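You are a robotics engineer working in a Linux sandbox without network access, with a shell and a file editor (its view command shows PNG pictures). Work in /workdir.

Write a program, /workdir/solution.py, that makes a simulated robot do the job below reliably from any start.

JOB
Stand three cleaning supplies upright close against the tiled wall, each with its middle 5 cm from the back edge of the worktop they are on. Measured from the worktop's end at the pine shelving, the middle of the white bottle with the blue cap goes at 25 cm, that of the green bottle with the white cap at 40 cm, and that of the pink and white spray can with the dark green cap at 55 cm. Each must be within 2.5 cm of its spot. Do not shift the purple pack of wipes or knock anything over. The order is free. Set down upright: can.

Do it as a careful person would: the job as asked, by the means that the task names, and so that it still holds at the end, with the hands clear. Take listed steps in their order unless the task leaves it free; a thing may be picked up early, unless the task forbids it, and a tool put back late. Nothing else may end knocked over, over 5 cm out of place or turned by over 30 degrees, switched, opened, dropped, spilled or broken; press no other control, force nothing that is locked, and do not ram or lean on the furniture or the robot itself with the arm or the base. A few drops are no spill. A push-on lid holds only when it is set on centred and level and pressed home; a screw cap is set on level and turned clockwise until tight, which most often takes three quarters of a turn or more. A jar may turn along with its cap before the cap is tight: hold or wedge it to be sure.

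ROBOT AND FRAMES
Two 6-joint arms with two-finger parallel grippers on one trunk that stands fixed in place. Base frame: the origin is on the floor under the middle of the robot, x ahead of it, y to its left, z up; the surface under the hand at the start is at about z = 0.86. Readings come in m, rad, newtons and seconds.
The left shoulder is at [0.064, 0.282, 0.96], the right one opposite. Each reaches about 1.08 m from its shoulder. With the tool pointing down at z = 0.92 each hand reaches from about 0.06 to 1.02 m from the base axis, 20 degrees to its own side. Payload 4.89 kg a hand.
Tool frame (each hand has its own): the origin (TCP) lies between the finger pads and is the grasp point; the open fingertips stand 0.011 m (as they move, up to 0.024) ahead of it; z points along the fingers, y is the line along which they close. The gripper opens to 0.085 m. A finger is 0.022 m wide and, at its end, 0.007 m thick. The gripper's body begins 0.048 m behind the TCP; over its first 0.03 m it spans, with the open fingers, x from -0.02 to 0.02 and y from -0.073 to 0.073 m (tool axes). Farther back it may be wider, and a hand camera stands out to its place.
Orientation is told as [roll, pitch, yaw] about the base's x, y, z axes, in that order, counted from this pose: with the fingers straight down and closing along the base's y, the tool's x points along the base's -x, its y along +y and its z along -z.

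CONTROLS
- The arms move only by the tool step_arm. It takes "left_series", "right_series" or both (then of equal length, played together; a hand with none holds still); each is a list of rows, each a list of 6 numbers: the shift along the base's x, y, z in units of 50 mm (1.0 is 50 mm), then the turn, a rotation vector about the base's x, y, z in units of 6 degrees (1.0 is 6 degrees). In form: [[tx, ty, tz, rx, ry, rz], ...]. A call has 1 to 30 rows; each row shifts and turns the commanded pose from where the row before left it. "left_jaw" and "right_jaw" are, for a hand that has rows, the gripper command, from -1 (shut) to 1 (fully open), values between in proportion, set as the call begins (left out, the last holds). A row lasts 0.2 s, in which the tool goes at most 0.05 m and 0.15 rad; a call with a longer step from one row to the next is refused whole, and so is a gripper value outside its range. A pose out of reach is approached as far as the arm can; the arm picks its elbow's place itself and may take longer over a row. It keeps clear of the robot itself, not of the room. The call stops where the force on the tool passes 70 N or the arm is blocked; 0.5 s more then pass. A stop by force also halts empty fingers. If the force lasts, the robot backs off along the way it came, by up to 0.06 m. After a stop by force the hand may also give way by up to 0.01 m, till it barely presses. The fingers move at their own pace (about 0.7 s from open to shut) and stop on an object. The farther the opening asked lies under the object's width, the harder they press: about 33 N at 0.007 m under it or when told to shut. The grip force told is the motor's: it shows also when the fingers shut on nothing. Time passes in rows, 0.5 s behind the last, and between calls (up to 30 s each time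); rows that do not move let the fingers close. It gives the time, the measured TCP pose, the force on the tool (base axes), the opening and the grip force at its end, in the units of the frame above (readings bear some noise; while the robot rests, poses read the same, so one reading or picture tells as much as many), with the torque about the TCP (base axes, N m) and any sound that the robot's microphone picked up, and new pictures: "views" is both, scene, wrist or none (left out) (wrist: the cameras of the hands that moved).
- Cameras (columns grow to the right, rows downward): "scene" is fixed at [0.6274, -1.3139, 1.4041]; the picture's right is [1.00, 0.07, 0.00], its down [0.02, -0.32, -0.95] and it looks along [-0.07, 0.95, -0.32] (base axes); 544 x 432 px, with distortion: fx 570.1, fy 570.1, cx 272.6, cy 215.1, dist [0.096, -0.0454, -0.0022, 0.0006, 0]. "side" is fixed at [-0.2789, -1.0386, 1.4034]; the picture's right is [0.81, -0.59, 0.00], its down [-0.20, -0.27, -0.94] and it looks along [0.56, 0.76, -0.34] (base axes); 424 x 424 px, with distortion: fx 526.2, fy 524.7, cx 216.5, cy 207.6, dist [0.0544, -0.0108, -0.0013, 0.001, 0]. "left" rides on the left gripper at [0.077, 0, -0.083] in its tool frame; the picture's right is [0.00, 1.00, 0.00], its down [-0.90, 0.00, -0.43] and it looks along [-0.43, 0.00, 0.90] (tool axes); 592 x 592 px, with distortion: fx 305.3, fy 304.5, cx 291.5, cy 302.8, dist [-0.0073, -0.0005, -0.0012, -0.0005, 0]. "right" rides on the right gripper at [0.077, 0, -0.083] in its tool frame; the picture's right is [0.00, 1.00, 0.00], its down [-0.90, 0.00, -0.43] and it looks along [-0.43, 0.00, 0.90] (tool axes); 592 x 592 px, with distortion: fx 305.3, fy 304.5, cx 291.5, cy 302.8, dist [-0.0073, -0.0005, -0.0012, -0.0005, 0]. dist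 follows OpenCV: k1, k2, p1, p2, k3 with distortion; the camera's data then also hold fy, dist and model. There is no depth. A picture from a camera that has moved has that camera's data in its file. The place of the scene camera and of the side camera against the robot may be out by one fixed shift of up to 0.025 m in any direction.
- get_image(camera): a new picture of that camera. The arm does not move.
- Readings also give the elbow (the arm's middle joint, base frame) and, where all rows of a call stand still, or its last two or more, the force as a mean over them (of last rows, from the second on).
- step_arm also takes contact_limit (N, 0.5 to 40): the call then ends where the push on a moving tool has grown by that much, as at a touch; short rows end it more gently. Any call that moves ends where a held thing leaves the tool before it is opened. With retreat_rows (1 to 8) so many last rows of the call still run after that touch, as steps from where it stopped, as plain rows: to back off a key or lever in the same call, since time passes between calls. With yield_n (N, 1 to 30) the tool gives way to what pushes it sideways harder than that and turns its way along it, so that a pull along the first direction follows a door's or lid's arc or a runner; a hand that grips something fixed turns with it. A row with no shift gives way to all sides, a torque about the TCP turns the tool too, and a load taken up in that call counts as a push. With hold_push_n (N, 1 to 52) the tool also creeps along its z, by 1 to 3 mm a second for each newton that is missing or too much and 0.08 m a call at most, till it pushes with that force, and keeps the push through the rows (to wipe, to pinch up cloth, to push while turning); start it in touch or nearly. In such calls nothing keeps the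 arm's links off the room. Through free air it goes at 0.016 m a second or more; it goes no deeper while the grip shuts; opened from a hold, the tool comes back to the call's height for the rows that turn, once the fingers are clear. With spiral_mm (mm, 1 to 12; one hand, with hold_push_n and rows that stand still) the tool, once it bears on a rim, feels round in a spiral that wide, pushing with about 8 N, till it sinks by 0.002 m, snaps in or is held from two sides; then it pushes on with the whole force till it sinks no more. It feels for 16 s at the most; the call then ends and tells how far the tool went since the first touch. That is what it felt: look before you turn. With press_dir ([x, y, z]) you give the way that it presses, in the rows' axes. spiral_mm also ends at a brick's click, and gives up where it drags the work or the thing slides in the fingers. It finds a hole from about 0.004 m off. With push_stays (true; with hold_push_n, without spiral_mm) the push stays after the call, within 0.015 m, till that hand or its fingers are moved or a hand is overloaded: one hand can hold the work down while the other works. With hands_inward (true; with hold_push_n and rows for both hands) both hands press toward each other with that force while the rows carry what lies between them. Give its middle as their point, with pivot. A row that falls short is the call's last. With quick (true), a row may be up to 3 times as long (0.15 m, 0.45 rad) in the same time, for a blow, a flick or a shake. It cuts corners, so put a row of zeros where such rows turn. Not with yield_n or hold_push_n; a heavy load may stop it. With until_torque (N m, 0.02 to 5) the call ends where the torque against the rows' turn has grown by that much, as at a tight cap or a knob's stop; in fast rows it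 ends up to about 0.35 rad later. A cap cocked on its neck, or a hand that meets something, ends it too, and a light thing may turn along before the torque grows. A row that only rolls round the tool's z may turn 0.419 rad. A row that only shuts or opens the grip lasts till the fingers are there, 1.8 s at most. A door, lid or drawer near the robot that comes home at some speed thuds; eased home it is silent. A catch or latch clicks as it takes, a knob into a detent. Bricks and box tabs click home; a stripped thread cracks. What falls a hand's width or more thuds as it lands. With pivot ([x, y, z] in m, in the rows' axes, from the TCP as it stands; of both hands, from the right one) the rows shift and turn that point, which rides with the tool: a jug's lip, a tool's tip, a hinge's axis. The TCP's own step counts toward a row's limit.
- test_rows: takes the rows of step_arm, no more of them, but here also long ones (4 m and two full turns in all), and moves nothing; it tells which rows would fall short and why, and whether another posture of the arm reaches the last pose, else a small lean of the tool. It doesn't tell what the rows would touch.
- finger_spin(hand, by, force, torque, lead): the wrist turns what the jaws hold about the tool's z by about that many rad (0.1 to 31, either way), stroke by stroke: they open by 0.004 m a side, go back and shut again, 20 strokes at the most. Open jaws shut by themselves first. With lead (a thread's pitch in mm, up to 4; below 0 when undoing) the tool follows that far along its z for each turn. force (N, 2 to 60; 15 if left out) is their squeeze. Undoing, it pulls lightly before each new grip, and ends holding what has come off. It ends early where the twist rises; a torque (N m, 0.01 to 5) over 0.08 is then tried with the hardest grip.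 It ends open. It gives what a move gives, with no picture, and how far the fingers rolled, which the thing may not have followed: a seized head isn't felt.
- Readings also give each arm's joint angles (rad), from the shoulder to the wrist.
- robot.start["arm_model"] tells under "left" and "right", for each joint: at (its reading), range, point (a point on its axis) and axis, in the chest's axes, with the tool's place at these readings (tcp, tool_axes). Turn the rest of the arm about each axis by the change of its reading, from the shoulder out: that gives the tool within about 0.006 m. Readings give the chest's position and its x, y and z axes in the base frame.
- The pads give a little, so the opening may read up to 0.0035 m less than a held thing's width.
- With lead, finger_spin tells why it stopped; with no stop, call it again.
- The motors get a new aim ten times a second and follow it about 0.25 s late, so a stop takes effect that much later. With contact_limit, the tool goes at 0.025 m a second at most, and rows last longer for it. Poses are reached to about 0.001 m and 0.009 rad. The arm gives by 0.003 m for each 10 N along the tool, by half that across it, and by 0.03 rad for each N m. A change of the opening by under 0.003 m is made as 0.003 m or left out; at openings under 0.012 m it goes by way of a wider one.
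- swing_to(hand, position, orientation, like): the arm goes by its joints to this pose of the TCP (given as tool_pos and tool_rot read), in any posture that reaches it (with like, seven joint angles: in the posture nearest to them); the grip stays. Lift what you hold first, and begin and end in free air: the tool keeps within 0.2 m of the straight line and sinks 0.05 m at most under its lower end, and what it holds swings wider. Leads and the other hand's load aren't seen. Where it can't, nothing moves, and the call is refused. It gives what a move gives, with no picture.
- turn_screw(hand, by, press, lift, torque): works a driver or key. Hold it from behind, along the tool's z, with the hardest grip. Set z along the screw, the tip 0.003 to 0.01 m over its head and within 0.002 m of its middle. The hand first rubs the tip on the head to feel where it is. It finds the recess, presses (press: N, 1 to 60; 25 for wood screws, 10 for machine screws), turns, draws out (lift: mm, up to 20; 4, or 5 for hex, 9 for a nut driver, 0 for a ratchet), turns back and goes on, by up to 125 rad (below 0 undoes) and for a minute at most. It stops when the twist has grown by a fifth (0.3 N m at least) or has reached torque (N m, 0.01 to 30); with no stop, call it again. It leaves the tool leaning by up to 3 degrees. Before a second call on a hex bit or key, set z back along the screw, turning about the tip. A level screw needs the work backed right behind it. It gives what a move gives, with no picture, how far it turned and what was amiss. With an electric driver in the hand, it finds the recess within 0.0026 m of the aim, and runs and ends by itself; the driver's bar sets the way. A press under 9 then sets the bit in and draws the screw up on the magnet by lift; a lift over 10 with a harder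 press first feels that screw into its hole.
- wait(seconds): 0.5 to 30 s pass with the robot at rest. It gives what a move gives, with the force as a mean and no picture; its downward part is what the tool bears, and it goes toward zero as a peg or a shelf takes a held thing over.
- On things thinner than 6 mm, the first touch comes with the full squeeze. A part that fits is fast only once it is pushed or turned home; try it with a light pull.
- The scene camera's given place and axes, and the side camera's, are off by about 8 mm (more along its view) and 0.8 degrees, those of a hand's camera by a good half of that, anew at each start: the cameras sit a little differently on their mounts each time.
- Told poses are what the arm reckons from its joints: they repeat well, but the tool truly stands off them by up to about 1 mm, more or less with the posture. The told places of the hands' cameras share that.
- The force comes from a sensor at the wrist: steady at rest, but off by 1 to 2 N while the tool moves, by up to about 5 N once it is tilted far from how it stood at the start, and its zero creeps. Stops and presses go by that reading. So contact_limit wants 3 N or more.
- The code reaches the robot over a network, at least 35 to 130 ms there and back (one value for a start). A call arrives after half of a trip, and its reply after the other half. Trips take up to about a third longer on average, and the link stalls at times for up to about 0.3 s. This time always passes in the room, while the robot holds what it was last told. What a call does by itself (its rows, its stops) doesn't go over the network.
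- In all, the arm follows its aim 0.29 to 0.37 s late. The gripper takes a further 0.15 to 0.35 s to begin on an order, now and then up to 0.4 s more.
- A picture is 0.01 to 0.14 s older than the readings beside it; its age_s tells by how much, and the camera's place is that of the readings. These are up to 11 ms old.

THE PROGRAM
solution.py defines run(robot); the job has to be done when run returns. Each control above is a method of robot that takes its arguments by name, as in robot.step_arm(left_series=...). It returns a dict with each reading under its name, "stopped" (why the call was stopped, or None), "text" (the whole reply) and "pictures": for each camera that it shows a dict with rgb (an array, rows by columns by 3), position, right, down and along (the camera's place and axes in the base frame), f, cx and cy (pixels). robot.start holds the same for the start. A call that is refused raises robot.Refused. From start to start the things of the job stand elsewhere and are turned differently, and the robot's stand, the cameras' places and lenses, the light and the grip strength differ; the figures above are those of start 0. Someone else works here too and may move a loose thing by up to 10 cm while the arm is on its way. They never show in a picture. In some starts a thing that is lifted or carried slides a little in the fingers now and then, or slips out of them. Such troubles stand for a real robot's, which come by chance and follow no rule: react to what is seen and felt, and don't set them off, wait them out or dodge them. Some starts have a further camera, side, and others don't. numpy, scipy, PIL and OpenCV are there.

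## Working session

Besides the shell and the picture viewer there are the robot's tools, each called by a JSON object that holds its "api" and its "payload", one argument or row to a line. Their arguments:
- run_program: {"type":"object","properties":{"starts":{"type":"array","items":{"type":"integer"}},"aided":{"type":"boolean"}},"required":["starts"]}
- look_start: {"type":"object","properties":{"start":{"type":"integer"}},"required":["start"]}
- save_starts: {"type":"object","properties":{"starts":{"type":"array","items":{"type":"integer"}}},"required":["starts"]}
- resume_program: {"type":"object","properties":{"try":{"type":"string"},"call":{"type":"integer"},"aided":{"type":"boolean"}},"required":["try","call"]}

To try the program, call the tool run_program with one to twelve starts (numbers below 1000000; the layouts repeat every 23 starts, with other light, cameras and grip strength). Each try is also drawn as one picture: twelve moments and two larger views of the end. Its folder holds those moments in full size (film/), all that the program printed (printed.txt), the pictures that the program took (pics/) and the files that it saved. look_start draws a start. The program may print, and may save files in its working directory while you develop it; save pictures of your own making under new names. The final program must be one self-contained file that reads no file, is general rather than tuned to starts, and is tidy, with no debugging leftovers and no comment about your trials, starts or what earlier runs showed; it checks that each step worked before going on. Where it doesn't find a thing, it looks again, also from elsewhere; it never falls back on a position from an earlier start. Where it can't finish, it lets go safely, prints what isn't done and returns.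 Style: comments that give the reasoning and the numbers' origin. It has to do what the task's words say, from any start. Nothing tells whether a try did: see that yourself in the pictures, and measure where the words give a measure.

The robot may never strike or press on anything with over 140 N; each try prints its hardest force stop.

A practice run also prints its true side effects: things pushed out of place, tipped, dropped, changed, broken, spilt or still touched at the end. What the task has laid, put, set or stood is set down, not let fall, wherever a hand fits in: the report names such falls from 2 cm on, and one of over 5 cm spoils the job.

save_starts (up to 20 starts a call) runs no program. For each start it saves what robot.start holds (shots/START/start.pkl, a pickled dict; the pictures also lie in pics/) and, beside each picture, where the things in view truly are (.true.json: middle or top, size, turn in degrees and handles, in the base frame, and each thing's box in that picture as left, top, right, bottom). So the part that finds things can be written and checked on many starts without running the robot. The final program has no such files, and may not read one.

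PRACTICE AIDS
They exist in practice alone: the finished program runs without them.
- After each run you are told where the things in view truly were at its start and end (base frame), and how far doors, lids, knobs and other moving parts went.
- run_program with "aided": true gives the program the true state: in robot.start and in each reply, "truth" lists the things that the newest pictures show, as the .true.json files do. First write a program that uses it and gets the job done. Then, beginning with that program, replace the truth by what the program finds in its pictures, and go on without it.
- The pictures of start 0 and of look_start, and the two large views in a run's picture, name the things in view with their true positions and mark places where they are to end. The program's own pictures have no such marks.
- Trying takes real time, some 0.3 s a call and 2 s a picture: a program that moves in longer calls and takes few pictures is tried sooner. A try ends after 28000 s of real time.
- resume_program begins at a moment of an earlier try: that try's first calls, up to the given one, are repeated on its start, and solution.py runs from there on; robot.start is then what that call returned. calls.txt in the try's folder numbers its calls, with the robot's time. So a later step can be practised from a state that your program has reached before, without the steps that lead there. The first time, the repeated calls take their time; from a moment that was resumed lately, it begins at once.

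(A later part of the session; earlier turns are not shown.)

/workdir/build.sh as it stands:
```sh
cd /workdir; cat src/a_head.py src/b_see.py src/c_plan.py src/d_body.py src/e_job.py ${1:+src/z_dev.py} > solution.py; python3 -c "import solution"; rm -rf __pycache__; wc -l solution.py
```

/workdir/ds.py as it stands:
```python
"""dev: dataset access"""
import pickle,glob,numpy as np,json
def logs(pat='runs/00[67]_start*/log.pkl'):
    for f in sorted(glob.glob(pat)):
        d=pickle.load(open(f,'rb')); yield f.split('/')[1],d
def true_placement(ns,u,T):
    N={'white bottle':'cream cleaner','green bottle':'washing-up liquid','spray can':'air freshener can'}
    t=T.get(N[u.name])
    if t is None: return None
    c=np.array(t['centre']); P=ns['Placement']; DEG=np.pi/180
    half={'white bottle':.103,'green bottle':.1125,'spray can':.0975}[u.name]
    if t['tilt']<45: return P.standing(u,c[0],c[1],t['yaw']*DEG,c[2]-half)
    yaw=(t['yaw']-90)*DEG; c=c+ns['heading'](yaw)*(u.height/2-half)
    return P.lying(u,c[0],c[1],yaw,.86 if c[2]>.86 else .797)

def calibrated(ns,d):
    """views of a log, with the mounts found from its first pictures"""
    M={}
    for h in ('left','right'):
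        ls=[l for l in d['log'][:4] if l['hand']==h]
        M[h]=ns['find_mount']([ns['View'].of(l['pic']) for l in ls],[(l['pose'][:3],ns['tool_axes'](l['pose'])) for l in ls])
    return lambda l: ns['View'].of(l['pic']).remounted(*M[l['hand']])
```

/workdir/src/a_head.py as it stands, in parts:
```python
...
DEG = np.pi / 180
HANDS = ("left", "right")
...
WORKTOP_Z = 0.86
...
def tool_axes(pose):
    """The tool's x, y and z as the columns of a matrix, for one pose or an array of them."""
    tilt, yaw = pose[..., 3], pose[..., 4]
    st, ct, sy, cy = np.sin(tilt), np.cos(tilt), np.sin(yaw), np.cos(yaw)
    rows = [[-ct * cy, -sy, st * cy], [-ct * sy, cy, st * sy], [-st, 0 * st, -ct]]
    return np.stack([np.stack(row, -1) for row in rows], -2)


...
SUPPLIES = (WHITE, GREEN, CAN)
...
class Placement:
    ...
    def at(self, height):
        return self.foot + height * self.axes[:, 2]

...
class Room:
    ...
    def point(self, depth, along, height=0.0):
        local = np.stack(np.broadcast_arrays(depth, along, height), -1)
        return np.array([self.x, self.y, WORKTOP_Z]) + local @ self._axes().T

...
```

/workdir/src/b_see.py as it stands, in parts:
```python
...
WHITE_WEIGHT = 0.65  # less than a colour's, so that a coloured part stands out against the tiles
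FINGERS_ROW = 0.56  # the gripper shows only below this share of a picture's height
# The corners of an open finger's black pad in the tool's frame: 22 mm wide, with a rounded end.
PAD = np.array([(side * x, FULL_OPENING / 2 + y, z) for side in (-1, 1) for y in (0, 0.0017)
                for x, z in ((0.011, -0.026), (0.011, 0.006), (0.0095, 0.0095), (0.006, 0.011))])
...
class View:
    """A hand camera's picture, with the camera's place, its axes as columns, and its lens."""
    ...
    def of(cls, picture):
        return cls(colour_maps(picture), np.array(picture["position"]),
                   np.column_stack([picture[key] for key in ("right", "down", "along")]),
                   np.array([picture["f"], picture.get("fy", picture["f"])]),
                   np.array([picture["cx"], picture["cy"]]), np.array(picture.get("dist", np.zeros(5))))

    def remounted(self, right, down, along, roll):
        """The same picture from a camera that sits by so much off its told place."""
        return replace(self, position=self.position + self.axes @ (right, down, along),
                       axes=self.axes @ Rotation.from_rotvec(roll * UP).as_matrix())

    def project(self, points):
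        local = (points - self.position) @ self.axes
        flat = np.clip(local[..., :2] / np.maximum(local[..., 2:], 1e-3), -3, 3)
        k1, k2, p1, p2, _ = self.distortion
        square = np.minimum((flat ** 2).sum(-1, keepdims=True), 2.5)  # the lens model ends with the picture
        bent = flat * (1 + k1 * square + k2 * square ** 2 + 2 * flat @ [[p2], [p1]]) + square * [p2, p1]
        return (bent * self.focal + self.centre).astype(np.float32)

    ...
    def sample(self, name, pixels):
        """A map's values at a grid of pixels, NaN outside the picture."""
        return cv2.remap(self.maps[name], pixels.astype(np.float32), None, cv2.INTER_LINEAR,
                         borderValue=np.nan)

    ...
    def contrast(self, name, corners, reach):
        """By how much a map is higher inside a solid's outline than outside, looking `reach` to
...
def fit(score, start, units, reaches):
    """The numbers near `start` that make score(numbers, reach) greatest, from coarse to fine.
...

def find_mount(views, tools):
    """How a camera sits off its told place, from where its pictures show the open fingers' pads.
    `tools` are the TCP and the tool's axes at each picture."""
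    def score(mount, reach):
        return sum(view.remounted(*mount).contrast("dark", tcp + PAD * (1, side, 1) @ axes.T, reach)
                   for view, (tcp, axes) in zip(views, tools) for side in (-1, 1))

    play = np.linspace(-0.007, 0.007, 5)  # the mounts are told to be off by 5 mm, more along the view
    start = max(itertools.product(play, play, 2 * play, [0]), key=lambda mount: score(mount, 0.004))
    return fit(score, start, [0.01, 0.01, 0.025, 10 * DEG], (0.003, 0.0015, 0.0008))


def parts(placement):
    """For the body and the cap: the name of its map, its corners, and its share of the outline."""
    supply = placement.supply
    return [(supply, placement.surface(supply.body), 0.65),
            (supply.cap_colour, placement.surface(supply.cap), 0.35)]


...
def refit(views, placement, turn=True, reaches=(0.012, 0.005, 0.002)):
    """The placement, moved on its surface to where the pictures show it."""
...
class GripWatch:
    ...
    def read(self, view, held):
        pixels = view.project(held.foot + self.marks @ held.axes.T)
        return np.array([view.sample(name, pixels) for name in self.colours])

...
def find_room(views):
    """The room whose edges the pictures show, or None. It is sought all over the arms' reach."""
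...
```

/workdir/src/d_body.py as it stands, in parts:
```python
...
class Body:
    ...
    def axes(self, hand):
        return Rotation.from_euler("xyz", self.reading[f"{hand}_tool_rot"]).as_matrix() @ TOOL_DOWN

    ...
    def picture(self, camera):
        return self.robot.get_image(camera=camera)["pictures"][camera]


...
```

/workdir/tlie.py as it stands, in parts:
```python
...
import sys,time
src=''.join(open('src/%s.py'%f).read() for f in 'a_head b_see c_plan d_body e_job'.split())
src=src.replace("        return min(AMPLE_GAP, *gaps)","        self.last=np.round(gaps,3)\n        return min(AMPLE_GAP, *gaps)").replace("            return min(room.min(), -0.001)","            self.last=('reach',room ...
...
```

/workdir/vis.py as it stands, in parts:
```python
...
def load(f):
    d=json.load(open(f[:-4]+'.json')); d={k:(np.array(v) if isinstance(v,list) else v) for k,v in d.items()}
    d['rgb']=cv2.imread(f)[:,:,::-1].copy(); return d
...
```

{"api": "run_program", "payload": {
  "starts": [46,9,12,13,17,20],
  "aided": true
}}

```text
start 46: the program ran to its end; ended at 21 s after 15 calls; force stops 0; side effects: none; picture: runs/010_start46/film.png
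truly, at the start (base frame, m): cream cleaner middle [0.537, 0.163, 0.963], turned 0.0 degrees; kitchen unit worktop top [0.591, -0.253, 0.86], turned -90.0 degrees; washing-up liquid middle [0.321, 0.037, 0.972], turned 0.0 degrees; air freshener can middle [0.447, -0.073, 0.957], turned 23.0 degrees; pack of floor wipes middle [0.311, -0.351, 0.886], turned 109.0 degrees; cream cleaner flip lid middle [0.537, 0.163, 1.07], turned to -0.0 degrees (shut 0.0, open 150.0); lid middle [0.447, -0.073, 1.05], turned 23.0 degrees; wooden scrubbing brush middle [0.54, 0.23, 0.907], turned 0.0 degrees; vinegar mister cap middle [0.703, 0.37, 0.978], turned -70.0 degrees; water mister button middle [0.734, 0.321, 0.981], slid to -0.0 (shut 0.0, open 0.004); water mister cap middle [0.734, 0.321, 0.978], turned -70.0 degrees; towel roll middle [0.616, 0.48, 1.051]; soap mister button middle [0.75, 0.378, 0.981], slid to -0.0 (shut 0.0, open 0.004); soap mister cap middle [0.75, 0.378, 0.978], turned -70.0 degrees; vinegar mister middle [0.703, 0.37, 0.915], turned -70.0 degrees; water mister middle [0.734, 0.321, 0.915], turned -70.0 degrees
truly, at the end (base frame, m): cream cleaner middle [0.537, 0.163, 0.963], turned 0.0 degrees; kitchen unit worktop top [0.591, -0.253, 0.86], turned -90.0 degrees; washing-up liquid middle [0.321, 0.037, 0.972], turned 0.0 degrees; air freshener can middle [0.447, -0.073, 0.957], turned 23.0 degrees; pack of floor wipes middle [0.311, -0.351, 0.886], turned 109.0 degrees; cream cleaner flip lid middle [0.537, 0.163, 1.07], turned to -0.0 degrees (shut 0.0, open 150.0); lid middle [0.447, -0.073, 1.05], turned 23.0 degrees; wooden scrubbing brush middle [0.54, 0.23, 0.907], turned 0.0 degrees; sponge middle [0.53, -0.22, 0.876]; towel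 roll middle [0.616, 0.48, 1.051]; vinegar mister cap middle [0.703, 0.37, 0.978], turned -70.0 degrees; water mister button middle [0.734, 0.321, 0.981], slid to -0.0 (shut 0.0, open 0.004); water mister cap middle [0.734, 0.321, 0.978], turned -70.0 degrees; steel scourer middle [0.64, -0.28, 0.877]; spray arm middle [0.545, -0.02, 0.868], turned 84.0 degrees; nail brush middle [0.615, -0.03, 0.877], turned 88.0 degrees
truly, parts that move: cream cleaner flip lid turns from 0 (shut) to 150 (open) degrees: -0 at the start, -0 to -0 on the way, -0 at the end; water mister button slides from 0 (shut) to 4 (open) mm: -0 at the start, -0 to -0 on the way, -0 at the end; soap mister button slides from 0 (shut) to 4 (open) mm: -0 at the start, -0 to -0 on the way, -0 at the end; sign slider slides from 0 (shut) to 58 (open) mm: 0 at the start, 0 to 0 on the way, 0 at the end; vinegar mister button slides from 0 (shut) to 4 (open) mm: -0 at the start, -0 to -0 on the way, -0 at the end
close ['right']

start 9: the program ran to its end; ended at 19 s after 13 calls; force stops 0; side effects: none; picture: runs/010_start9/film.png
truly, at the start (base frame, m): cream cleaner middle [0.318, 0.048, 0.963], turned 0.0 degrees; kitchen unit worktop top [0.641, -0.303, 0.86], turned -90.0 degrees; washing-up liquid middle [0.853, -0.149, 0.885], turned 150.0 degrees; air freshener can middle [0.442, -0.351, 0.957], turned -45.0 degrees; pack of floor wipes middle [0.354, -0.67, 0.886], turned 89.0 degrees; cream cleaner flip lid middle [0.318, 0.048, 1.07], turned to -0.0 degrees (shut 0.0, open 150.0); lid middle [0.442, -0.351, 1.05], turned -45.0 degrees; vinegar bowl middle [0.6, -0.44, 0.894], turned 0.0 degrees; steel scourer middle [0.69, -0.33, 0.877]; water jug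 middle [0.83, -0.44, 0.965], turned -160.0 degrees; sponge middle [0.58, -0.27, 0.876]; mug middle [0.59, -0.61, 0.907], turned 150.0 degrees; wooden scrubbing brush middle [0.59, 0.18, 0.907], turned 0.0 degrees; mug middle [0.6, -0.73, 0.907], turned -145.0 degrees; spray arm middle [0.595, -0.07, 0.868], turned 84.0 degrees; nail brush middle [0.665, -0.08, 0.877], turned 88.0 degrees
truly, at the end (base frame, m): cream cleaner middle [0.318, 0.048, 0.963], turned 0.0 degrees; kitchen unit worktop top [0.641, -0.303, 0.86], turned -90.0 degrees; washing-up liquid middle [0.853, -0.149, 0.885], turned 150.0 degrees; air freshener can middle [0.442, -0.351, 0.957], turned -45.0 degrees; pack of floor wipes middle [0.354, -0.67, 0.886], turned 89.0 degrees; lid middle [0.442, -0.351, 1.05], turned -45.0 degrees; water mister button middle [0.784, 0.271, 0.981], slid to -0.0 (shut 0.0, open 0.004); water mister cap middle [0.784, 0.271, 0.978], turned -70.0 degrees; sponge middle [0.58, -0.27, 0.876]; vinegar mister button middle [0.753, 0.32, 0.981], slid to -0.0 (shut 0.0, open 0.004); vinegar mister cap middle [0.753, 0.32, 0.978], turned -70.0 degrees; soap mister button middle [0.8, 0.328, 0.981], slid to -0.0 (shut 0.0, open 0.004); soap mister cap middle [0.8, 0.328, 0.978], turned -70.0 degrees; steel scourer middle [0.69, -0.33, 0.877]; spray arm middle [0.595, -0.07, 0.868], turned 84.0 degrees; nail brush middle [0.665, -0.08, 0.877], turned 88.0 degrees
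truly, parts that move: cream cleaner flip lid turns from 0 (shut) to 150 (open) degrees: -0 at the start, -0 to -0 on the way, -0 at the end; water mister button slides from 0 (shut) to 4 (open) mm: -0 at the start, -0 to -0 on the way, -0 at the end; vinegar mister button slides from 0 (shut) to 4 (open) mm: -0 at the start, -0 to -0 on the way, -0 at the end; soap mister button slides from 0 (shut) to 4 (open) mm: -0 at the start, -0 to -0 on the way, -0 at the end
close ['right']
down ['right']

start 12: the program ran to its end; ended at 23 s after 16 calls; force stops 0; side effects: none; picture: runs/010_start12/film.png
truly, at the start (base frame, m): cream cleaner middle [0.551, 0.404, 0.963], turned 0.0 degrees; kitchen unit worktop top [0.641, -0.203, 0.86], turned -90.0 degrees; washing-up liquid middle [0.376, 0.124, 0.972], turned 0.0 degrees; air freshener can middle [0.387, 0.021, 0.957], turned 129.0 degrees; pack of floor wipes middle [0.334, -0.153, 0.886], turned -42.0 degrees; cream cleaner flip lid middle [0.551, 0.404, 1.07], turned to -0.0 degrees (shut 0.0, open 150.0); lid middle [0.387, 0.021, 1.05], turned 129.0 degrees; towel roll middle [0.666, 0.53, 1.051]; wooden scrubbing brush middle [0.59, 0.28, 0.907], turned 0.0 degrees; vinegar mister button middle [0.753, 0.42, 0.981], slid to -0.0 (shut 0.0, open 0.004); vinegar mister cap middle [0.753, 0.42, 0.978], turned -70.0 degrees; water mister button middle [0.784, 0.371, 0.981], slid to -0.0 (shut 0.0, open 0.004); water mister cap middle [0.784, 0.371, 0.978], turned -70.0 degrees; soap mister button middle [0.8, 0.428, 0.981], slid to -0.0 (shut 0.0, open 0.004); soap mister cap middle [0.8, 0.428, 0.978], turned -70.0 degrees; vinegar mister middle [0.753, 0.42, 0.915], turned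 -70.0 degrees
truly, at the end (base frame, m): cream cleaner middle [0.551, 0.404, 0.963], turned 0.0 degrees; kitchen unit worktop top [0.641, -0.203, 0.86], turned -90.0 degrees; washing-up liquid middle [0.376, 0.124, 0.972], turned 0.0 degrees; air freshener can middle [0.387, 0.021, 0.957], turned 129.0 degrees; pack of floor wipes middle [0.334, -0.153, 0.886], turned -42.0 degrees; cream cleaner flip lid middle [0.551, 0.404, 1.07], turned to -0.0 degrees (shut 0.0, open 150.0); lid middle [0.387, 0.021, 1.05], turned 129.0 degrees; wooden scrubbing brush middle [0.59, 0.28, 0.907], turned 0.0 degrees; sponge middle [0.58, -0.17, 0.876]; towel roll middle [0.666, 0.53, 1.051]; vinegar mister cap middle [0.753, 0.42, 0.978], turned -70.0 degrees; water mister button middle [0.784, 0.371, 0.981], slid to -0.0 (shut 0.0, open 0.004); water mister cap middle [0.784, 0.371, 0.978], turned -70.0 degrees; steel scourer middle [0.69, -0.23, 0.877]; spray arm middle [0.595, 0.03, 0.868], turned 84.0 degrees; nail brush middle [0.665, 0.02, 0.877], turned 88.0 degrees
truly, parts that move: cream cleaner flip lid turns from 0 (shut) to 150 (open) degrees: -0 at the start, -0 to -0 on the way, -0 at the end; vinegar mister button slides from 0 (shut) to 4 (open) mm: -0 at the start, -0 to -0 on the way, -0 at the end; water mister button slides from 0 (shut) to 4 (open) mm: -0 at the start, -0 to -0 on the way, -0 at the end; soap mister button slides from 0 (shut) to 4 (open) mm: -0 at the start, -0 to -0 on the way, -0 at the end

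start 13: the program ran to its end; ended at 22 s after 16 calls; force stops 0; side effects: none; picture: runs/010_start13/film.png
truly, at the start (base frame, m): cream cleaner middle [0.528, 0.534, 0.963], turned 0.0 degrees; kitchen unit worktop top [0.591, -0.053, 0.86], turned -90.0 degrees; washing-up liquid middle [0.272, 0.446, 0.972], turned 0.0 degrees; air freshener can middle [0.263, 0.097, 0.957], turned -17.0 degrees; pack of floor wipes middle [0.321, -0.152, 0.886], turned 141.0 degrees; cream cleaner flip lid middle [0.528, 0.534, 1.07], turned to -0.0 degrees (shut 0.0, open 150.0); lid middle [0.263, 0.097, 1.05], turned -17.0 degrees; wooden scrubbing brush middle [0.54, 0.43, 0.907], turned 0.0 degrees; sponge middle [0.53, -0.02, 0.876]; vinegar bowl middle [0.55, -0.19, 0.894], turned 0.0 degrees; steel scourer middle [0.64, -0.08, 0.877]; towel roll middle [0.616, 0.68, 1.051]; spray arm middle [0.545, 0.18, 0.868], turned 84.0 degrees; nail brush middle [0.615, 0.17, 0.877], turned 88.0 degrees; vinegar mister button middle [0.703, 0.57, 0.981], slid to -0.0 (shut 0.0, open 0.004); vinegar mister cap middle [0.703, 0.57, 0.978], turned -70.0 degrees
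truly, at the end (base frame, m): cream cleaner middle [0.528, 0.534, 0.963], turned 0.0 degrees; kitchen unit worktop top [0.591, -0.053, 0.86], turned -90.0 degrees; washing-up liquid middle [0.272, 0.446, 0.972], turned 0.0 degrees; air freshener can middle [0.263, 0.097, 0.957], turned -17.0 degrees; pack of floor wipes middle [0.321, -0.152, 0.886], turned 141.0 degrees; cream cleaner flip lid middle [0.528, 0.534, 1.07], turned to -0.0 degrees (shut 0.0, open 150.0); lid middle [0.263, 0.097, 1.05], turned -17.0 degrees; wooden scrubbing brush middle [0.54, 0.43, 0.907], turned 0.0 degrees; sponge middle [0.53, -0.02, 0.876]; towel roll middle [0.616, 0.68, 1.051]; vinegar mister cap middle [0.703, 0.57, 0.978], turned -70.0 degrees; water mister button middle [0.734, 0.521, 0.981], slid to -0.0 (shut 0.0, open 0.004); water mister cap middle [0.734, 0.521, 0.978], turned -70.0 degrees; steel scourer middle [0.64, -0.08, 0.877]; spray arm middle [0.545, 0.18, 0.868], turned 84.0 degrees; nail brush middle [0.615, 0.17, 0.877], turned 88.0 degrees
truly, parts that move: cream cleaner flip lid turns from 0 (shut) to 150 (open) degrees: -0 at the start, -0 to -0 on the way, -0 at the end; vinegar mister button slides from 0 (shut) to 4 (open) mm: -0 at the start, -0 to -0 on the way, -0 at the end; sign slider slides from 0 (shut) to 58 (open) mm: 0 at the start, 0 to 0 on the way, 0 at the end; water mister button slides from 0 (shut) to 4 (open) mm: -0 at the start, -0 to -0 on the way, -0 at the end; soap mister button slides from 0 (shut) to 4 (open) mm: -0 at the start, -0 to -0 on the way, -0 at the end

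start 17: the program ran to its end; ended at 18 s after 14 calls; force stops 0; side effects: none; picture: runs/010_start17/film.png
truly, at the start (base frame, m): cream cleaner middle [0.232, 0.177, 0.963], turned 0.0 degrees; kitchen unit worktop top [0.591, -0.303, 0.86], turned -90.0 degrees; washing-up liquid middle [0.41, 0.193, 0.972], turned 0.0 degrees; air freshener can middle [0.391, -0.158, 0.957], turned 24.0 degrees; pack of floor wipes middle [0.355, -0.418, 0.886], turned -104.0 degrees; lid middle [0.391, -0.158, 1.05], turned 24.0 degrees; towel roll middle [0.616, 0.43, 1.051]; sign slider middle [0.592, 0.473, 1.278], slid to 0.0 (shut 0.0, open 0.058); dishwasher sign middle [0.621, 0.478, 1.278], turned 0.0 degrees; vinegar mister button middle [0.703, 0.32, 0.981], slid to -0.0 (shut 0.0, open 0.004); wooden scrubbing brush middle [0.54, 0.18, 0.907], turned 0.0 degrees; vinegar mister cap middle [0.703, 0.32, 0.978], turned -70.0 degrees; cream cleaner flip lid middle [0.232, 0.177, 1.07], turned to -0.0 degrees (shut 0.0, open 150.0); water mister button middle [0.734, 0.271, 0.981], slid to -0.0 (shut 0.0, open 0.004); water mister cap middle [0.734, 0.271, 0.978], turned -70.0 degrees; nail brush middle [0.615, -0.08, 0.877], turned 88.0 degrees
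truly, at the end (base frame, m): cream cleaner middle [0.232, 0.177, 0.963], turned 0.0 degrees; kitchen unit worktop top [0.591, -0.303, 0.86], turned -90.0 degrees; washing-up liquid middle [0.41, 0.193, 0.972], turned 0.0 degrees; air freshener can middle [0.391, -0.158, 0.957], turned 24.0 degrees; pack of floor wipes middle [0.355, -0.418, 0.886], turned -104.0 degrees; lid middle [0.391, -0.158, 1.05], turned 24.0 degrees; wooden scrubbing brush middle [0.54, 0.18, 0.907], turned 0.0 degrees; cream cleaner flip lid middle [0.232, 0.177, 1.07], turned to -0.0 degrees (shut 0.0, open 150.0); sponge middle [0.53, -0.27, 0.876]; towel roll middle [0.616, 0.43, 1.051]; vinegar mister button middle [0.703, 0.32, 0.981], slid to -0.0 (shut 0.0, open 0.004); vinegar mister cap middle [0.703, 0.32, 0.978], turned -70.0 degrees; water mister button middle [0.734, 0.271, 0.981], slid to -0.0 (shut 0.0, open 0.004); water mister cap middle [0.734, 0.271, 0.978], turned -70.0 degrees; steel scourer middle [0.64, -0.33, 0.877]; spray arm middle [0.545, -0.07, 0.868], turned 84.0 degrees
truly, parts that move: sign slider slides from 0 (shut) to 58 (open) mm: 0 at the start, 0 to 0 on the way, 0 at the end; vinegar mister button slides from 0 (shut) to 4 (open) mm: -0 at the start, -0 to -0 on the way, -0 at the end; cream cleaner flip lid turns from 0 (shut) to 150 (open) degrees: -0 at the start, -0 to -0 on the way, -0 at the end; water mister button slides from 0 (shut) to 4 (open) mm: -0 at the start, -0 to -0 on the way, -0 at the end; soap mister button slides from 0 (shut) to 4 (open) mm: -0 at the start, -0 to -0 on the way, -0 at the end
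close ['right']

start 20: the program ran to its end; ended at 24 s after 16 calls; force stops 0; side effects: none; picture: runs/010_start20/film.png
truly, at the start (base frame, m): cream cleaner middle [0.442, 0.168, 0.963], turned 0.0 degrees; kitchen unit worktop top [0.591, -0.203, 0.86], turned -90.0 degrees; washing-up liquid middle [0.275, 0.011, 0.972], turned 0.0 degrees; air freshener can middle [0.233, -0.198, 0.957], turned -160.0 degrees; pack of floor wipes middle [0.308, -0.429, 0.886], turned 176.0 degrees; cream cleaner flip lid middle [0.442, 0.168, 1.07], turned to -0.0 degrees (shut 0.0, open 150.0); sponge middle [0.53, -0.17, 0.876]; wooden scrubbing brush middle [0.54, 0.28, 0.907], turned 0.0 degrees; steel scourer middle [0.64, -0.23, 0.877]; vinegar bowl middle [0.55, -0.34, 0.894], turned 0.0 degrees; water mister button middle [0.734, 0.371, 0.981], slid to -0.0 (shut 0.0, open 0.004); lid middle [0.233, -0.198, 1.05], turned -160.0 degrees; water mister cap middle [0.734, 0.371, 0.978], turned -70.0 degrees; vinegar mister cap middle [0.703, 0.42, 0.978], turned -70.0 degrees; towel roll middle [0.616, 0.53, 1.051]; nail brush middle [0.615, 0.02, 0.877], turned 88.0 degrees
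truly, at the end (base frame, m): cream cleaner middle [0.442, 0.168, 0.963], turned 0.0 degrees; kitchen unit worktop top [0.591, -0.203, 0.86], turned -90.0 degrees; washing-up liquid middle [0.275, 0.011, 0.972], turned 0.0 degrees; air freshener can middle [0.233, -0.198, 0.957], turned -160.0 degrees; pack of floor wipes middle [0.308, -0.429, 0.886], turned 176.0 degrees; cream cleaner flip lid middle [0.442, 0.168, 1.07], turned to -0.0 degrees (shut 0.0, open 150.0); wooden scrubbing brush middle [0.54, 0.28, 0.907], turned 0.0 degrees; lid middle [0.233, -0.198, 1.05], turned -160.0 degrees; sponge middle [0.53, -0.17, 0.876]; towel roll middle [0.616, 0.53, 1.051]; vinegar mister cap middle [0.703, 0.42, 0.978], turned -70.0 degrees; water mister button middle [0.734, 0.371, 0.981], slid to -0.0 (shut 0.0, open 0.004); water mister cap middle [0.734, 0.371, 0.978], turned -70.0 degrees; steel scourer middle [0.64, -0.23, 0.877]; spray arm middle [0.545, 0.03, 0.868], turned 84.0 degrees; nail brush middle [0.615, 0.02, 0.877], turned 88.0 degrees
truly, parts that move: cream cleaner flip lid turns from 0 (shut) to 150 (open) degrees: -0 at the start, -0 to -0 on the way, -0 at the end; water mister button slides from 0 (shut) to 4 (open) mm: -0 at the start, -0 to -0 on the way, -0 at the end; sign slider slides from 0 (shut) to 58 (open) mm: 0 at the start, 0 to 0 on the way, 0 at the end; vinegar mister button slides from 0 (shut) to 4 (open) mm: -0 at the start, -0 to -0 on the way, -0 at the end; soap mister button slides from 0 (shut) to 4 (open) mm: -0 at the start, -0 to -0 on the way, -0 at the end
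```

```bash
cd /workdir; cat > tcal.py <<'E'
import sys,time,glob,pickle
src=''.join(open('src/%s.py'%f).read() for f in 'a_head b_see'.split()); exec(src)
np.set_printoptions(linewidth=200,suppress=True,legacy='1.25',precision=1)
PIV=np.array([0,-.9*-.077-.43*.083,-.43*-.077+.9*.083])
def turned(v,p,y,r=0):
    A=v.axes@Rotation.from_rotvec([p,y,r]).as_matrix()
    return replace(v,axes=A,position=v.position+(v.axes-A)@PIV)
def align(views):
    g=np.stack(np.meshgrid(np.arange(.25,1.0,.003),np.arange(-.6,.5,.003),[WORKTOP_Z]),-1)[:,:,0]
    def ortho(v,reach):
        px=v.project(g); L=v.sample('light',px); W=cv2.erode((v.sample('wood',px)>.5).astype(np.float32),np.ones((3,3)))
        L=np.nan_to_num(L)*W; bl=lambda s: cv2.GaussianBlur(L,(0,0),s)/(cv2.GaussianBlur(W,(0,0),s)+1e-6)
        return np.clip((bl(reach/.003/2)-bl(reach/.003*2))*W,-.05,.05)
    def score(n,reach):
        o=[ortho(turned(v,*n),reach) for v in views]
        return sum((a*b).sum()/np.sqrt((a*a*(b!=0)).sum()*(b*b*(a!=0)).sum()) for a,b in itertools.combinations(o,2))
    n=fit(score,[0,0],[DEG,DEG],(.005,.003))
    return n,score(n,.003),score([0,0],.003)
for f in sorted(glob.glob(sys.argv[1])):
    d=pickle.load(open(f,'rb')); L=[l for l in d['log'] if l['tag'] in ('front','survey','near','close','down')]; M={}
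    for l in L: l['v']=View.of(l['pic']); l['tag']=l['tag'].replace('survey','front')
    for h in HANDS:
        ls=[l for l in L if l['hand']==h][:2]; M[h]=find_mount([l['v'] for l in ls],[(l['pose'][:3],l.get('axes',tool_axes(l['pose']))) for l in ls])
    for l in L: l['v']=l['v'].remounted(*M[l['hand']])
    sel=lambda tags,h=None:[l for l in L if l['tag'] in tags and h in (None,l['hand'])]
    err=lambda r: np.array([r.point(0,d['room'][1]*0+.4)[0]-d['room'][0],r.point(.05,0)[1]-d['room'][1],r.yaw/DEG*1e-3])*1e3
    o=[err(find_room([l['v'] for l in sel(('front','near'))]))]
    t0=time.time()
    for tags in (('front','near'),)+((('front','near','close'),) if sel(('close',)) else ()):
        A={h:align([l['v'] for l in sel(tags,h)]) for h in HANDS}
        o+=['|',*['%s %.2f>%.2f'%((A[h][0]/DEG).round(2).tolist(),A[h][2],A[h][1]) for h in HANDS],err(find_room([turned(l['v'],*A[l['hand']][0]) for l in sel(tags)]))]
    print(f[9:-8],*o,'%.0fs'%(time.time()-t0),flush=True)
E
(python3 tcal.py 'runs/010_*/log.pkl' > /tmp/a.txt & python3 tcal.py 'runs/00[678]_*/log.pkl' > /tmp/b.txt; wait); cat /tmp/a.txt /tmp/b.txt
```

```text
start12 [-0.9 -1.4  0. ] | [-0.2, -0.17] 0.55>0.59 [0.48, 0.24] 0.54>0.72 [ 2.1 -0.4  0.3] | [-0.13, -0.16] 1.81>1.94 [0.42, 0.19] 1.35>2.25 [ 0.9 -1.   0.2] 6s
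start13 [-5.5 -6.8  0.1] | [-0.8, -0.13] 0.24>0.64 [-0.37, -0.3] 0.65>0.71 [ 8.7 -6.3  0.4] | [-0.5, 0.0] 0.98>1.92 [-0.33, -0.2] 1.86>2.26 [ 1.4 -3.5  0.4] 6s
start17 [-2.3 -3.8 -0.1] | [-0.14, 0.11] 0.51>0.54 [-0.22, 0.03] 0.73>0.78 [ 0.7 -1.5 -0. ] | [-0.14, 0.11] 0.51>0.54 [-0.2, 0.05] 2.18>2.46 [ 0.5 -1.1  0. ] 6s
start20 [15.1 -4.5 -0.2] | [0.8, 0.04] 0.33>0.73 [-0.11, 0.34] 0.60>0.66 [-0.2  0.3  0.2] | [0.69, 0.05] 0.68>2.33 [-0.12, 0.3] 1.83>2.07 [1.4 0.4 0.2] 7s
start46 [-10.1  -6.9  -0.2] | [-0.67, 0.62] 0.36>0.60 [-0.87, -0.48] 0.30>0.79 [0.4 1.4 0. ] | [-0.67, 0.62] 0.36>0.60 [-0.8, -0.47] 0.37>2.47 [ 0.2  1.  -0. ] 6s
start9 [-5.7 -1.6 -0.1] | [-0.3, -0.55] 0.27>0.48 [0.13, 0.24] 0.60>0.64 [ 2.2 -3.   0. ] | [-0.3, -0.55] 0.27>0.48 [0.13, 0.33] 1.80>2.01 [ 3.5 -1.2  0.2] 6s
start0 [-1.3 -5.3 -0.1] | [-0.13, 0.15] 0.57>0.58 [0.02, 0.33] 0.71>0.74 [-0.4 -1.1 -0. ] 3s
start1 [-6.6  1.1  0.2] | [-0.5, -0.06] 0.50>0.65 [-0.47, 0.51] 0.49>0.76 [2.2 0.7 0.3] 2s
start10 [4.  2.6 0.4] | [0.11, -0.23] 0.62>0.68 [-0.78, 0.62] 0.27>0.72 [2.9 0.4 0.3] 2s
start2 [-2.4 -1.9  0.1] | [-0.05, 0.28] 0.55>0.55 [-0.43, -0.13] 0.58>0.71 [ 0.4 -3.9 -0.3] 2s
start4 [4.7 0.5 0.4] | [0.0, -0.13] 0.47>0.49 [0.33, 0.0] 0.64>0.75 [ 1.4 -4.1  0. ] 2s
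start5 [ 0.3 -0.6  0.3] | [-0.05, -0.13] 0.64>0.66 [0.79, 0.66] 0.39>0.72 [ 0.1 -3.2  0. ] 2s
start6 [ 4.1 -4.4 -0.3] | [-0.24, 0.31] 0.62>0.65 [0.24, 0.2] 0.70>0.78 [-1.  -1.6 -0.2] 2s
start7 [-3.5 -6.9 -0.1] | [-0.24, 0.73] 0.50>0.62 [-0.09, -0.25] 0.73>0.77 [-0.7 -3.3 -0.3] 3s
start8 [ 4.  -1.7  0. ] | [-0.02, 0.0] 0.47>0.47 [0.37, -0.32] 0.58>0.72 [ 1.9 -5.2 -0.1] 2s
start14 [ 0.1 -0.2  0.1] | [0.07, -0.19] 0.50>0.51 [-0.34, -0.27] 0.67>0.81 [-1.3 -1.9  0.1] 3s
start15 [-4.1 -4.9  0. ] | [-0.21, 0.24] 0.50>0.53 [-0.19, 0.23] 0.73>0.79 [-1.2 -1.6  0. ] 4s
```

```bash
cd /workdir; python3 - <<'E'
p='src/b_see.py'; s=open(p).read()
old=s[s.index("    def remounted(self"):s.index("    def project(self")]
new='''    def remounted(self, shift, turn):
        """The same picture from a camera that sits off its told place, in its own axes. The turn is
        about the TCP, so that it hardly moves the fingers in the picture."""
        axes = self.axes @ Rotation.from_rotvec(turn).as_matrix()
        position = self.position + self.axes @ shift + (self.axes - axes) @ TCP_IN_CAMERA
        return replace(self, position=position, axes=axes)

'''
s=s.replace(old,new)
s=s.replace('''FINGERS_ROW = 0.56''','''TCP_IN_CAMERA = np.array([0, 0.034, 0.108])  # from the camera's told place on the gripper
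FINGERS_ROW = 0.56''')
old=s[s.index("def find_mount("):s.index("def parts(placement)")]
new='''def grain(view, reach):
    """The wood's pattern, at the scale `reach`, on a 3 mm grid of the worktop within the arms' reach."""
    grid = np.stack(np.meshgrid(np.arange(0.25, 1, 0.003), np.arange(-0.6, 0.5, 0.003), [WORKTOP_Z]), -1)
    pixels = view.project(grid[:, :, 0])
    wood = cv2.erode((view.sample("wood", pixels) > 0.5).astype(np.float32), np.ones((3, 3)))
    light = np.nan_to_num(view.sample("light", pixels)) * wood
    fine, coarse = (cv2.GaussianBlur(light, (0, 0), cells) / (cv2.GaussianBlur(wood, (0, 0), cells) + 1e-6)
                    for cells in np.array([0.5, 2]) * reach / 0.003)
    return np.clip((fine - coarse) * wood, -0.05, 0.05)  # the edges of shadows count no more than grain


def find_mount(views, tools):
    """How a camera sits off its told place, as (shift, turn). The shift puts the open fingers' pads
    where the pictures show them; the turn makes the worktop's grain agree between the pictures.
    `tools` are the TCP and the tool's axes at each picture."""
    def pads(shift, reach):
        return sum(view.remounted(shift, turn).contrast("dark", tcp + PAD * (1, side, 1) @ axes.T, reach)
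                   for view, (tcp, axes) in zip(views, tools) for side in (-1, 1))

    def grains(turn, reach):
        pairs = itertools.combinations([grain(view.remounted(shift, turn), reach) for view in views], 2)
        matches = [(a * b).sum() / np.sqrt((a * a)[b != 0].sum() * (b * b)[a != 0].sum() + 1) for a, b in pairs]
        return np.mean(matches) - 0.01 * np.square(turn / DEG).sum()  # in doubt, it sits as told

    turn = np.zeros(3)
    play = np.linspace(-0.007, 0.007, 5)  # the mounts are told to be off by 5 mm, more along the view
    shift = max(itertools.product(play, play, 2 * play), key=lambda shift: pads(shift, 0.004))
    shift = fit(pads, shift, [0.01, 0.01, 0.025], (0.003, 0.0015, 0.0008))
    if len(views) > 1:
        turn = fit(grains, turn, [DEG, DEG, 2 * DEG], (0.005, 0.003))
        shift = fit(pads, shift, [0.01, 0.01, 0.025], (0.0008,))
    return shift, turn


'''
s=s.replace(old,new); open(p,'w').write(s)
E
cat > tcal.py <<'E'
import sys,time,glob,pickle
from ds import true_placement
src=''.join(open('src/%s.py'%f).read() for f in 'a_head b_see'.split()); exec(src)
np.set_printoptions(linewidth=200,suppress=True,legacy='1.25',precision=1)
for f in sorted(glob.glob(sys.argv[1])):
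    d=pickle.load(open(f,'rb')); L=[l for l in d['log'] if l['tag'] in ('front','survey','near','close','down')]; o=[]
    for l in L: l['v']=View.of(l['pic']); l['tag']=l['tag'].replace('survey','front')
    sel=lambda tags,h=None:[l for l in L if l['tag'] in tags and h in (None,l['hand'])]
    err=lambda r: np.array([r.point(0,.4)[0]-d['room'][0],r.point(.05,0)[1]-d['room'][1],r.yaw/DEG*1e-3])*1e3
    t0=time.time()
    for tags in (('front','near'),)+((('front','near','close'),) if sel(('close',)) else ()):
        M={h:find_mount([l['v'] for l in sel(tags,h)],[(l['pose'][:3],l.get('axes',tool_axes(l['pose']))) for l in sel(tags,h)]) for h in HANDS}
        room=find_room([l['v'].remounted(*M[l['hand']]) for l in sel(tags)])
        V=[l['v'].remounted(*M[l['hand']]) for l in sel(('front','near'))]; T=sel(('near',))[-1]['truth']
        e=[(refit(V,p).at(.1)-p.at(.1))[:2]*1e3 for p in (true_placement(globals(),u,T) for u in SUPPLIES) if p]
        o+=['|',*[(M[h][1]/DEG).round(2).tolist() for h in HANDS],err(room),'sup',np.mean(e,0)]
    print(f[9:-8],*o,'%.0fs'%(time.time()-t0),flush=True)
E
(python3 tcal.py 'runs/010_*/log.pkl' > /tmp/a.txt & python3 tcal.py 'runs/00[678]_*/log.pkl' > /tmp/b.txt; wait); cat /tmp/a.txt /tmp/b.txt
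```

```text
start12 | [-0.14, -0.04, -0.37] [0.39, 0.19, -0.14] [ 0.6 -3.9 -0.2] sup [0.3 0.6] | [-0.12, -0.09, -0.45] [0.39, 0.23, -0.18] [ 0.1 -0.2  0.1] sup [0.1 0.4] 11s
start13 | [-0.53, 0.2, 0.19] [-0.04, -0.16, 0.41] [ 0.4 -4.3 -0.2] sup [ 0.5 -0.7] | [-0.45, 0.4, 0.24] [-0.29, -0.15, 0.29] [-0.7 -1.6 -0.3] sup [0.3 1.3] 10s
start17 | [-0.11, -0.08, 0.13] [-0.22, 0.08, 0.19] [ 0.9 -0.7  0.3] sup [ 0.3 -0.2] | [-0.11, -0.08, 0.13] [-0.23, 0.02, 0.1] [ 0.2 -2.5  0.1] sup [ 0.4 -0.5] 8s
start20 | [0.81, 0.02, -0.07] [-0.19, 0.19, 0.05] [-0.2 -0.4  0.2] sup [-0.5 -0.3] | [0.68, 0.02, -0.06] [-0.17, 0.21, 0.17] [ 1.6 -0.5  0.2] sup [-1.1  0.4] 10s
start46 | [-0.59, 0.4, 0.08] [-0.81, -0.34, 0.43] [ 0.5 -0.3  0.2] sup [ 0.7 -0.1] | [-0.59, 0.4, 0.08] [-0.77, -0.34, 0.39] [ 0.5 -0.5  0.2] sup [ 0.5 -0.1] 9s
start9 | [-0.43, -0.53, 0.18] [0.11, 0.11, -0.3] [ 2.  -3.5 -0.1] sup [ 1.6 -1.6] | [-0.43, -0.53, 0.18] [0.17, 0.15, -0.39] [ 1.  -3.1 -0.1] sup [ 1.4 -1.5] 9s
start0 | [-0.15, 0.24, -0.31] [-0.01, 0.21, -0.33] [-0.6 -3.8 -0.4] sup [-0.5  1.4] 4s
start1 | [-0.45, -0.08, 0.73] [-0.5, 0.42, 0.36] [ 0.8 -0.   0.2] sup [1.1 0.3] 4s
start10 | [0.11, -0.29, 0.17] [-0.74, 0.51, -0.11] [ 1.6 -1.7 -0. ] sup [0.3 0.8] 4s
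start2 | [-0.05, 0.3, 0.19] [-0.4, -0.09, 0.02] [-0.2 -3.4 -0.3] sup [0.6 1.7] 3s
start4 | [0.04, -0.02, 0.2] [0.36, -0.01, 0.21] [-0.2 -4.6 -0.1] sup [ 0.7 -1.7] 3s
start5 | [-0.01, 0.03, 0.3] [0.55, 0.37, -0.04] [-1.9 -3.2 -0.2] sup [-0.9 -0.3] 4s
start6 | [-0.11, 0.06, -0.15] [0.21, 0.2, -0.22] [-0.7 -0.1  0.2] sup [-0.1 -0.3] 4s
start7 | [-0.3, 0.51, 0.31] [-0.08, -0.23, 0.12] [ 0.7 -3.  -0. ] sup [0.9 0.3] 3s
start8 | [0.03, -0.04, -0.3] [0.35, -0.15, -0.07] [ 2.  -3.2 -0.1] sup [ 0.  -0.2] 4s
start14 | [-0.03, -0.17, 0.15] [-0.33, -0.23, -0.35] [ 0.2 -4.1 -0.3] sup [ 0.5 -0. ] 4s
start15 | [-0.22, 0.26, 0.15] [-0.18, 0.19, -0.19] [-1.1 -1.9  0. ] sup [0.2 0. ] 3s
```

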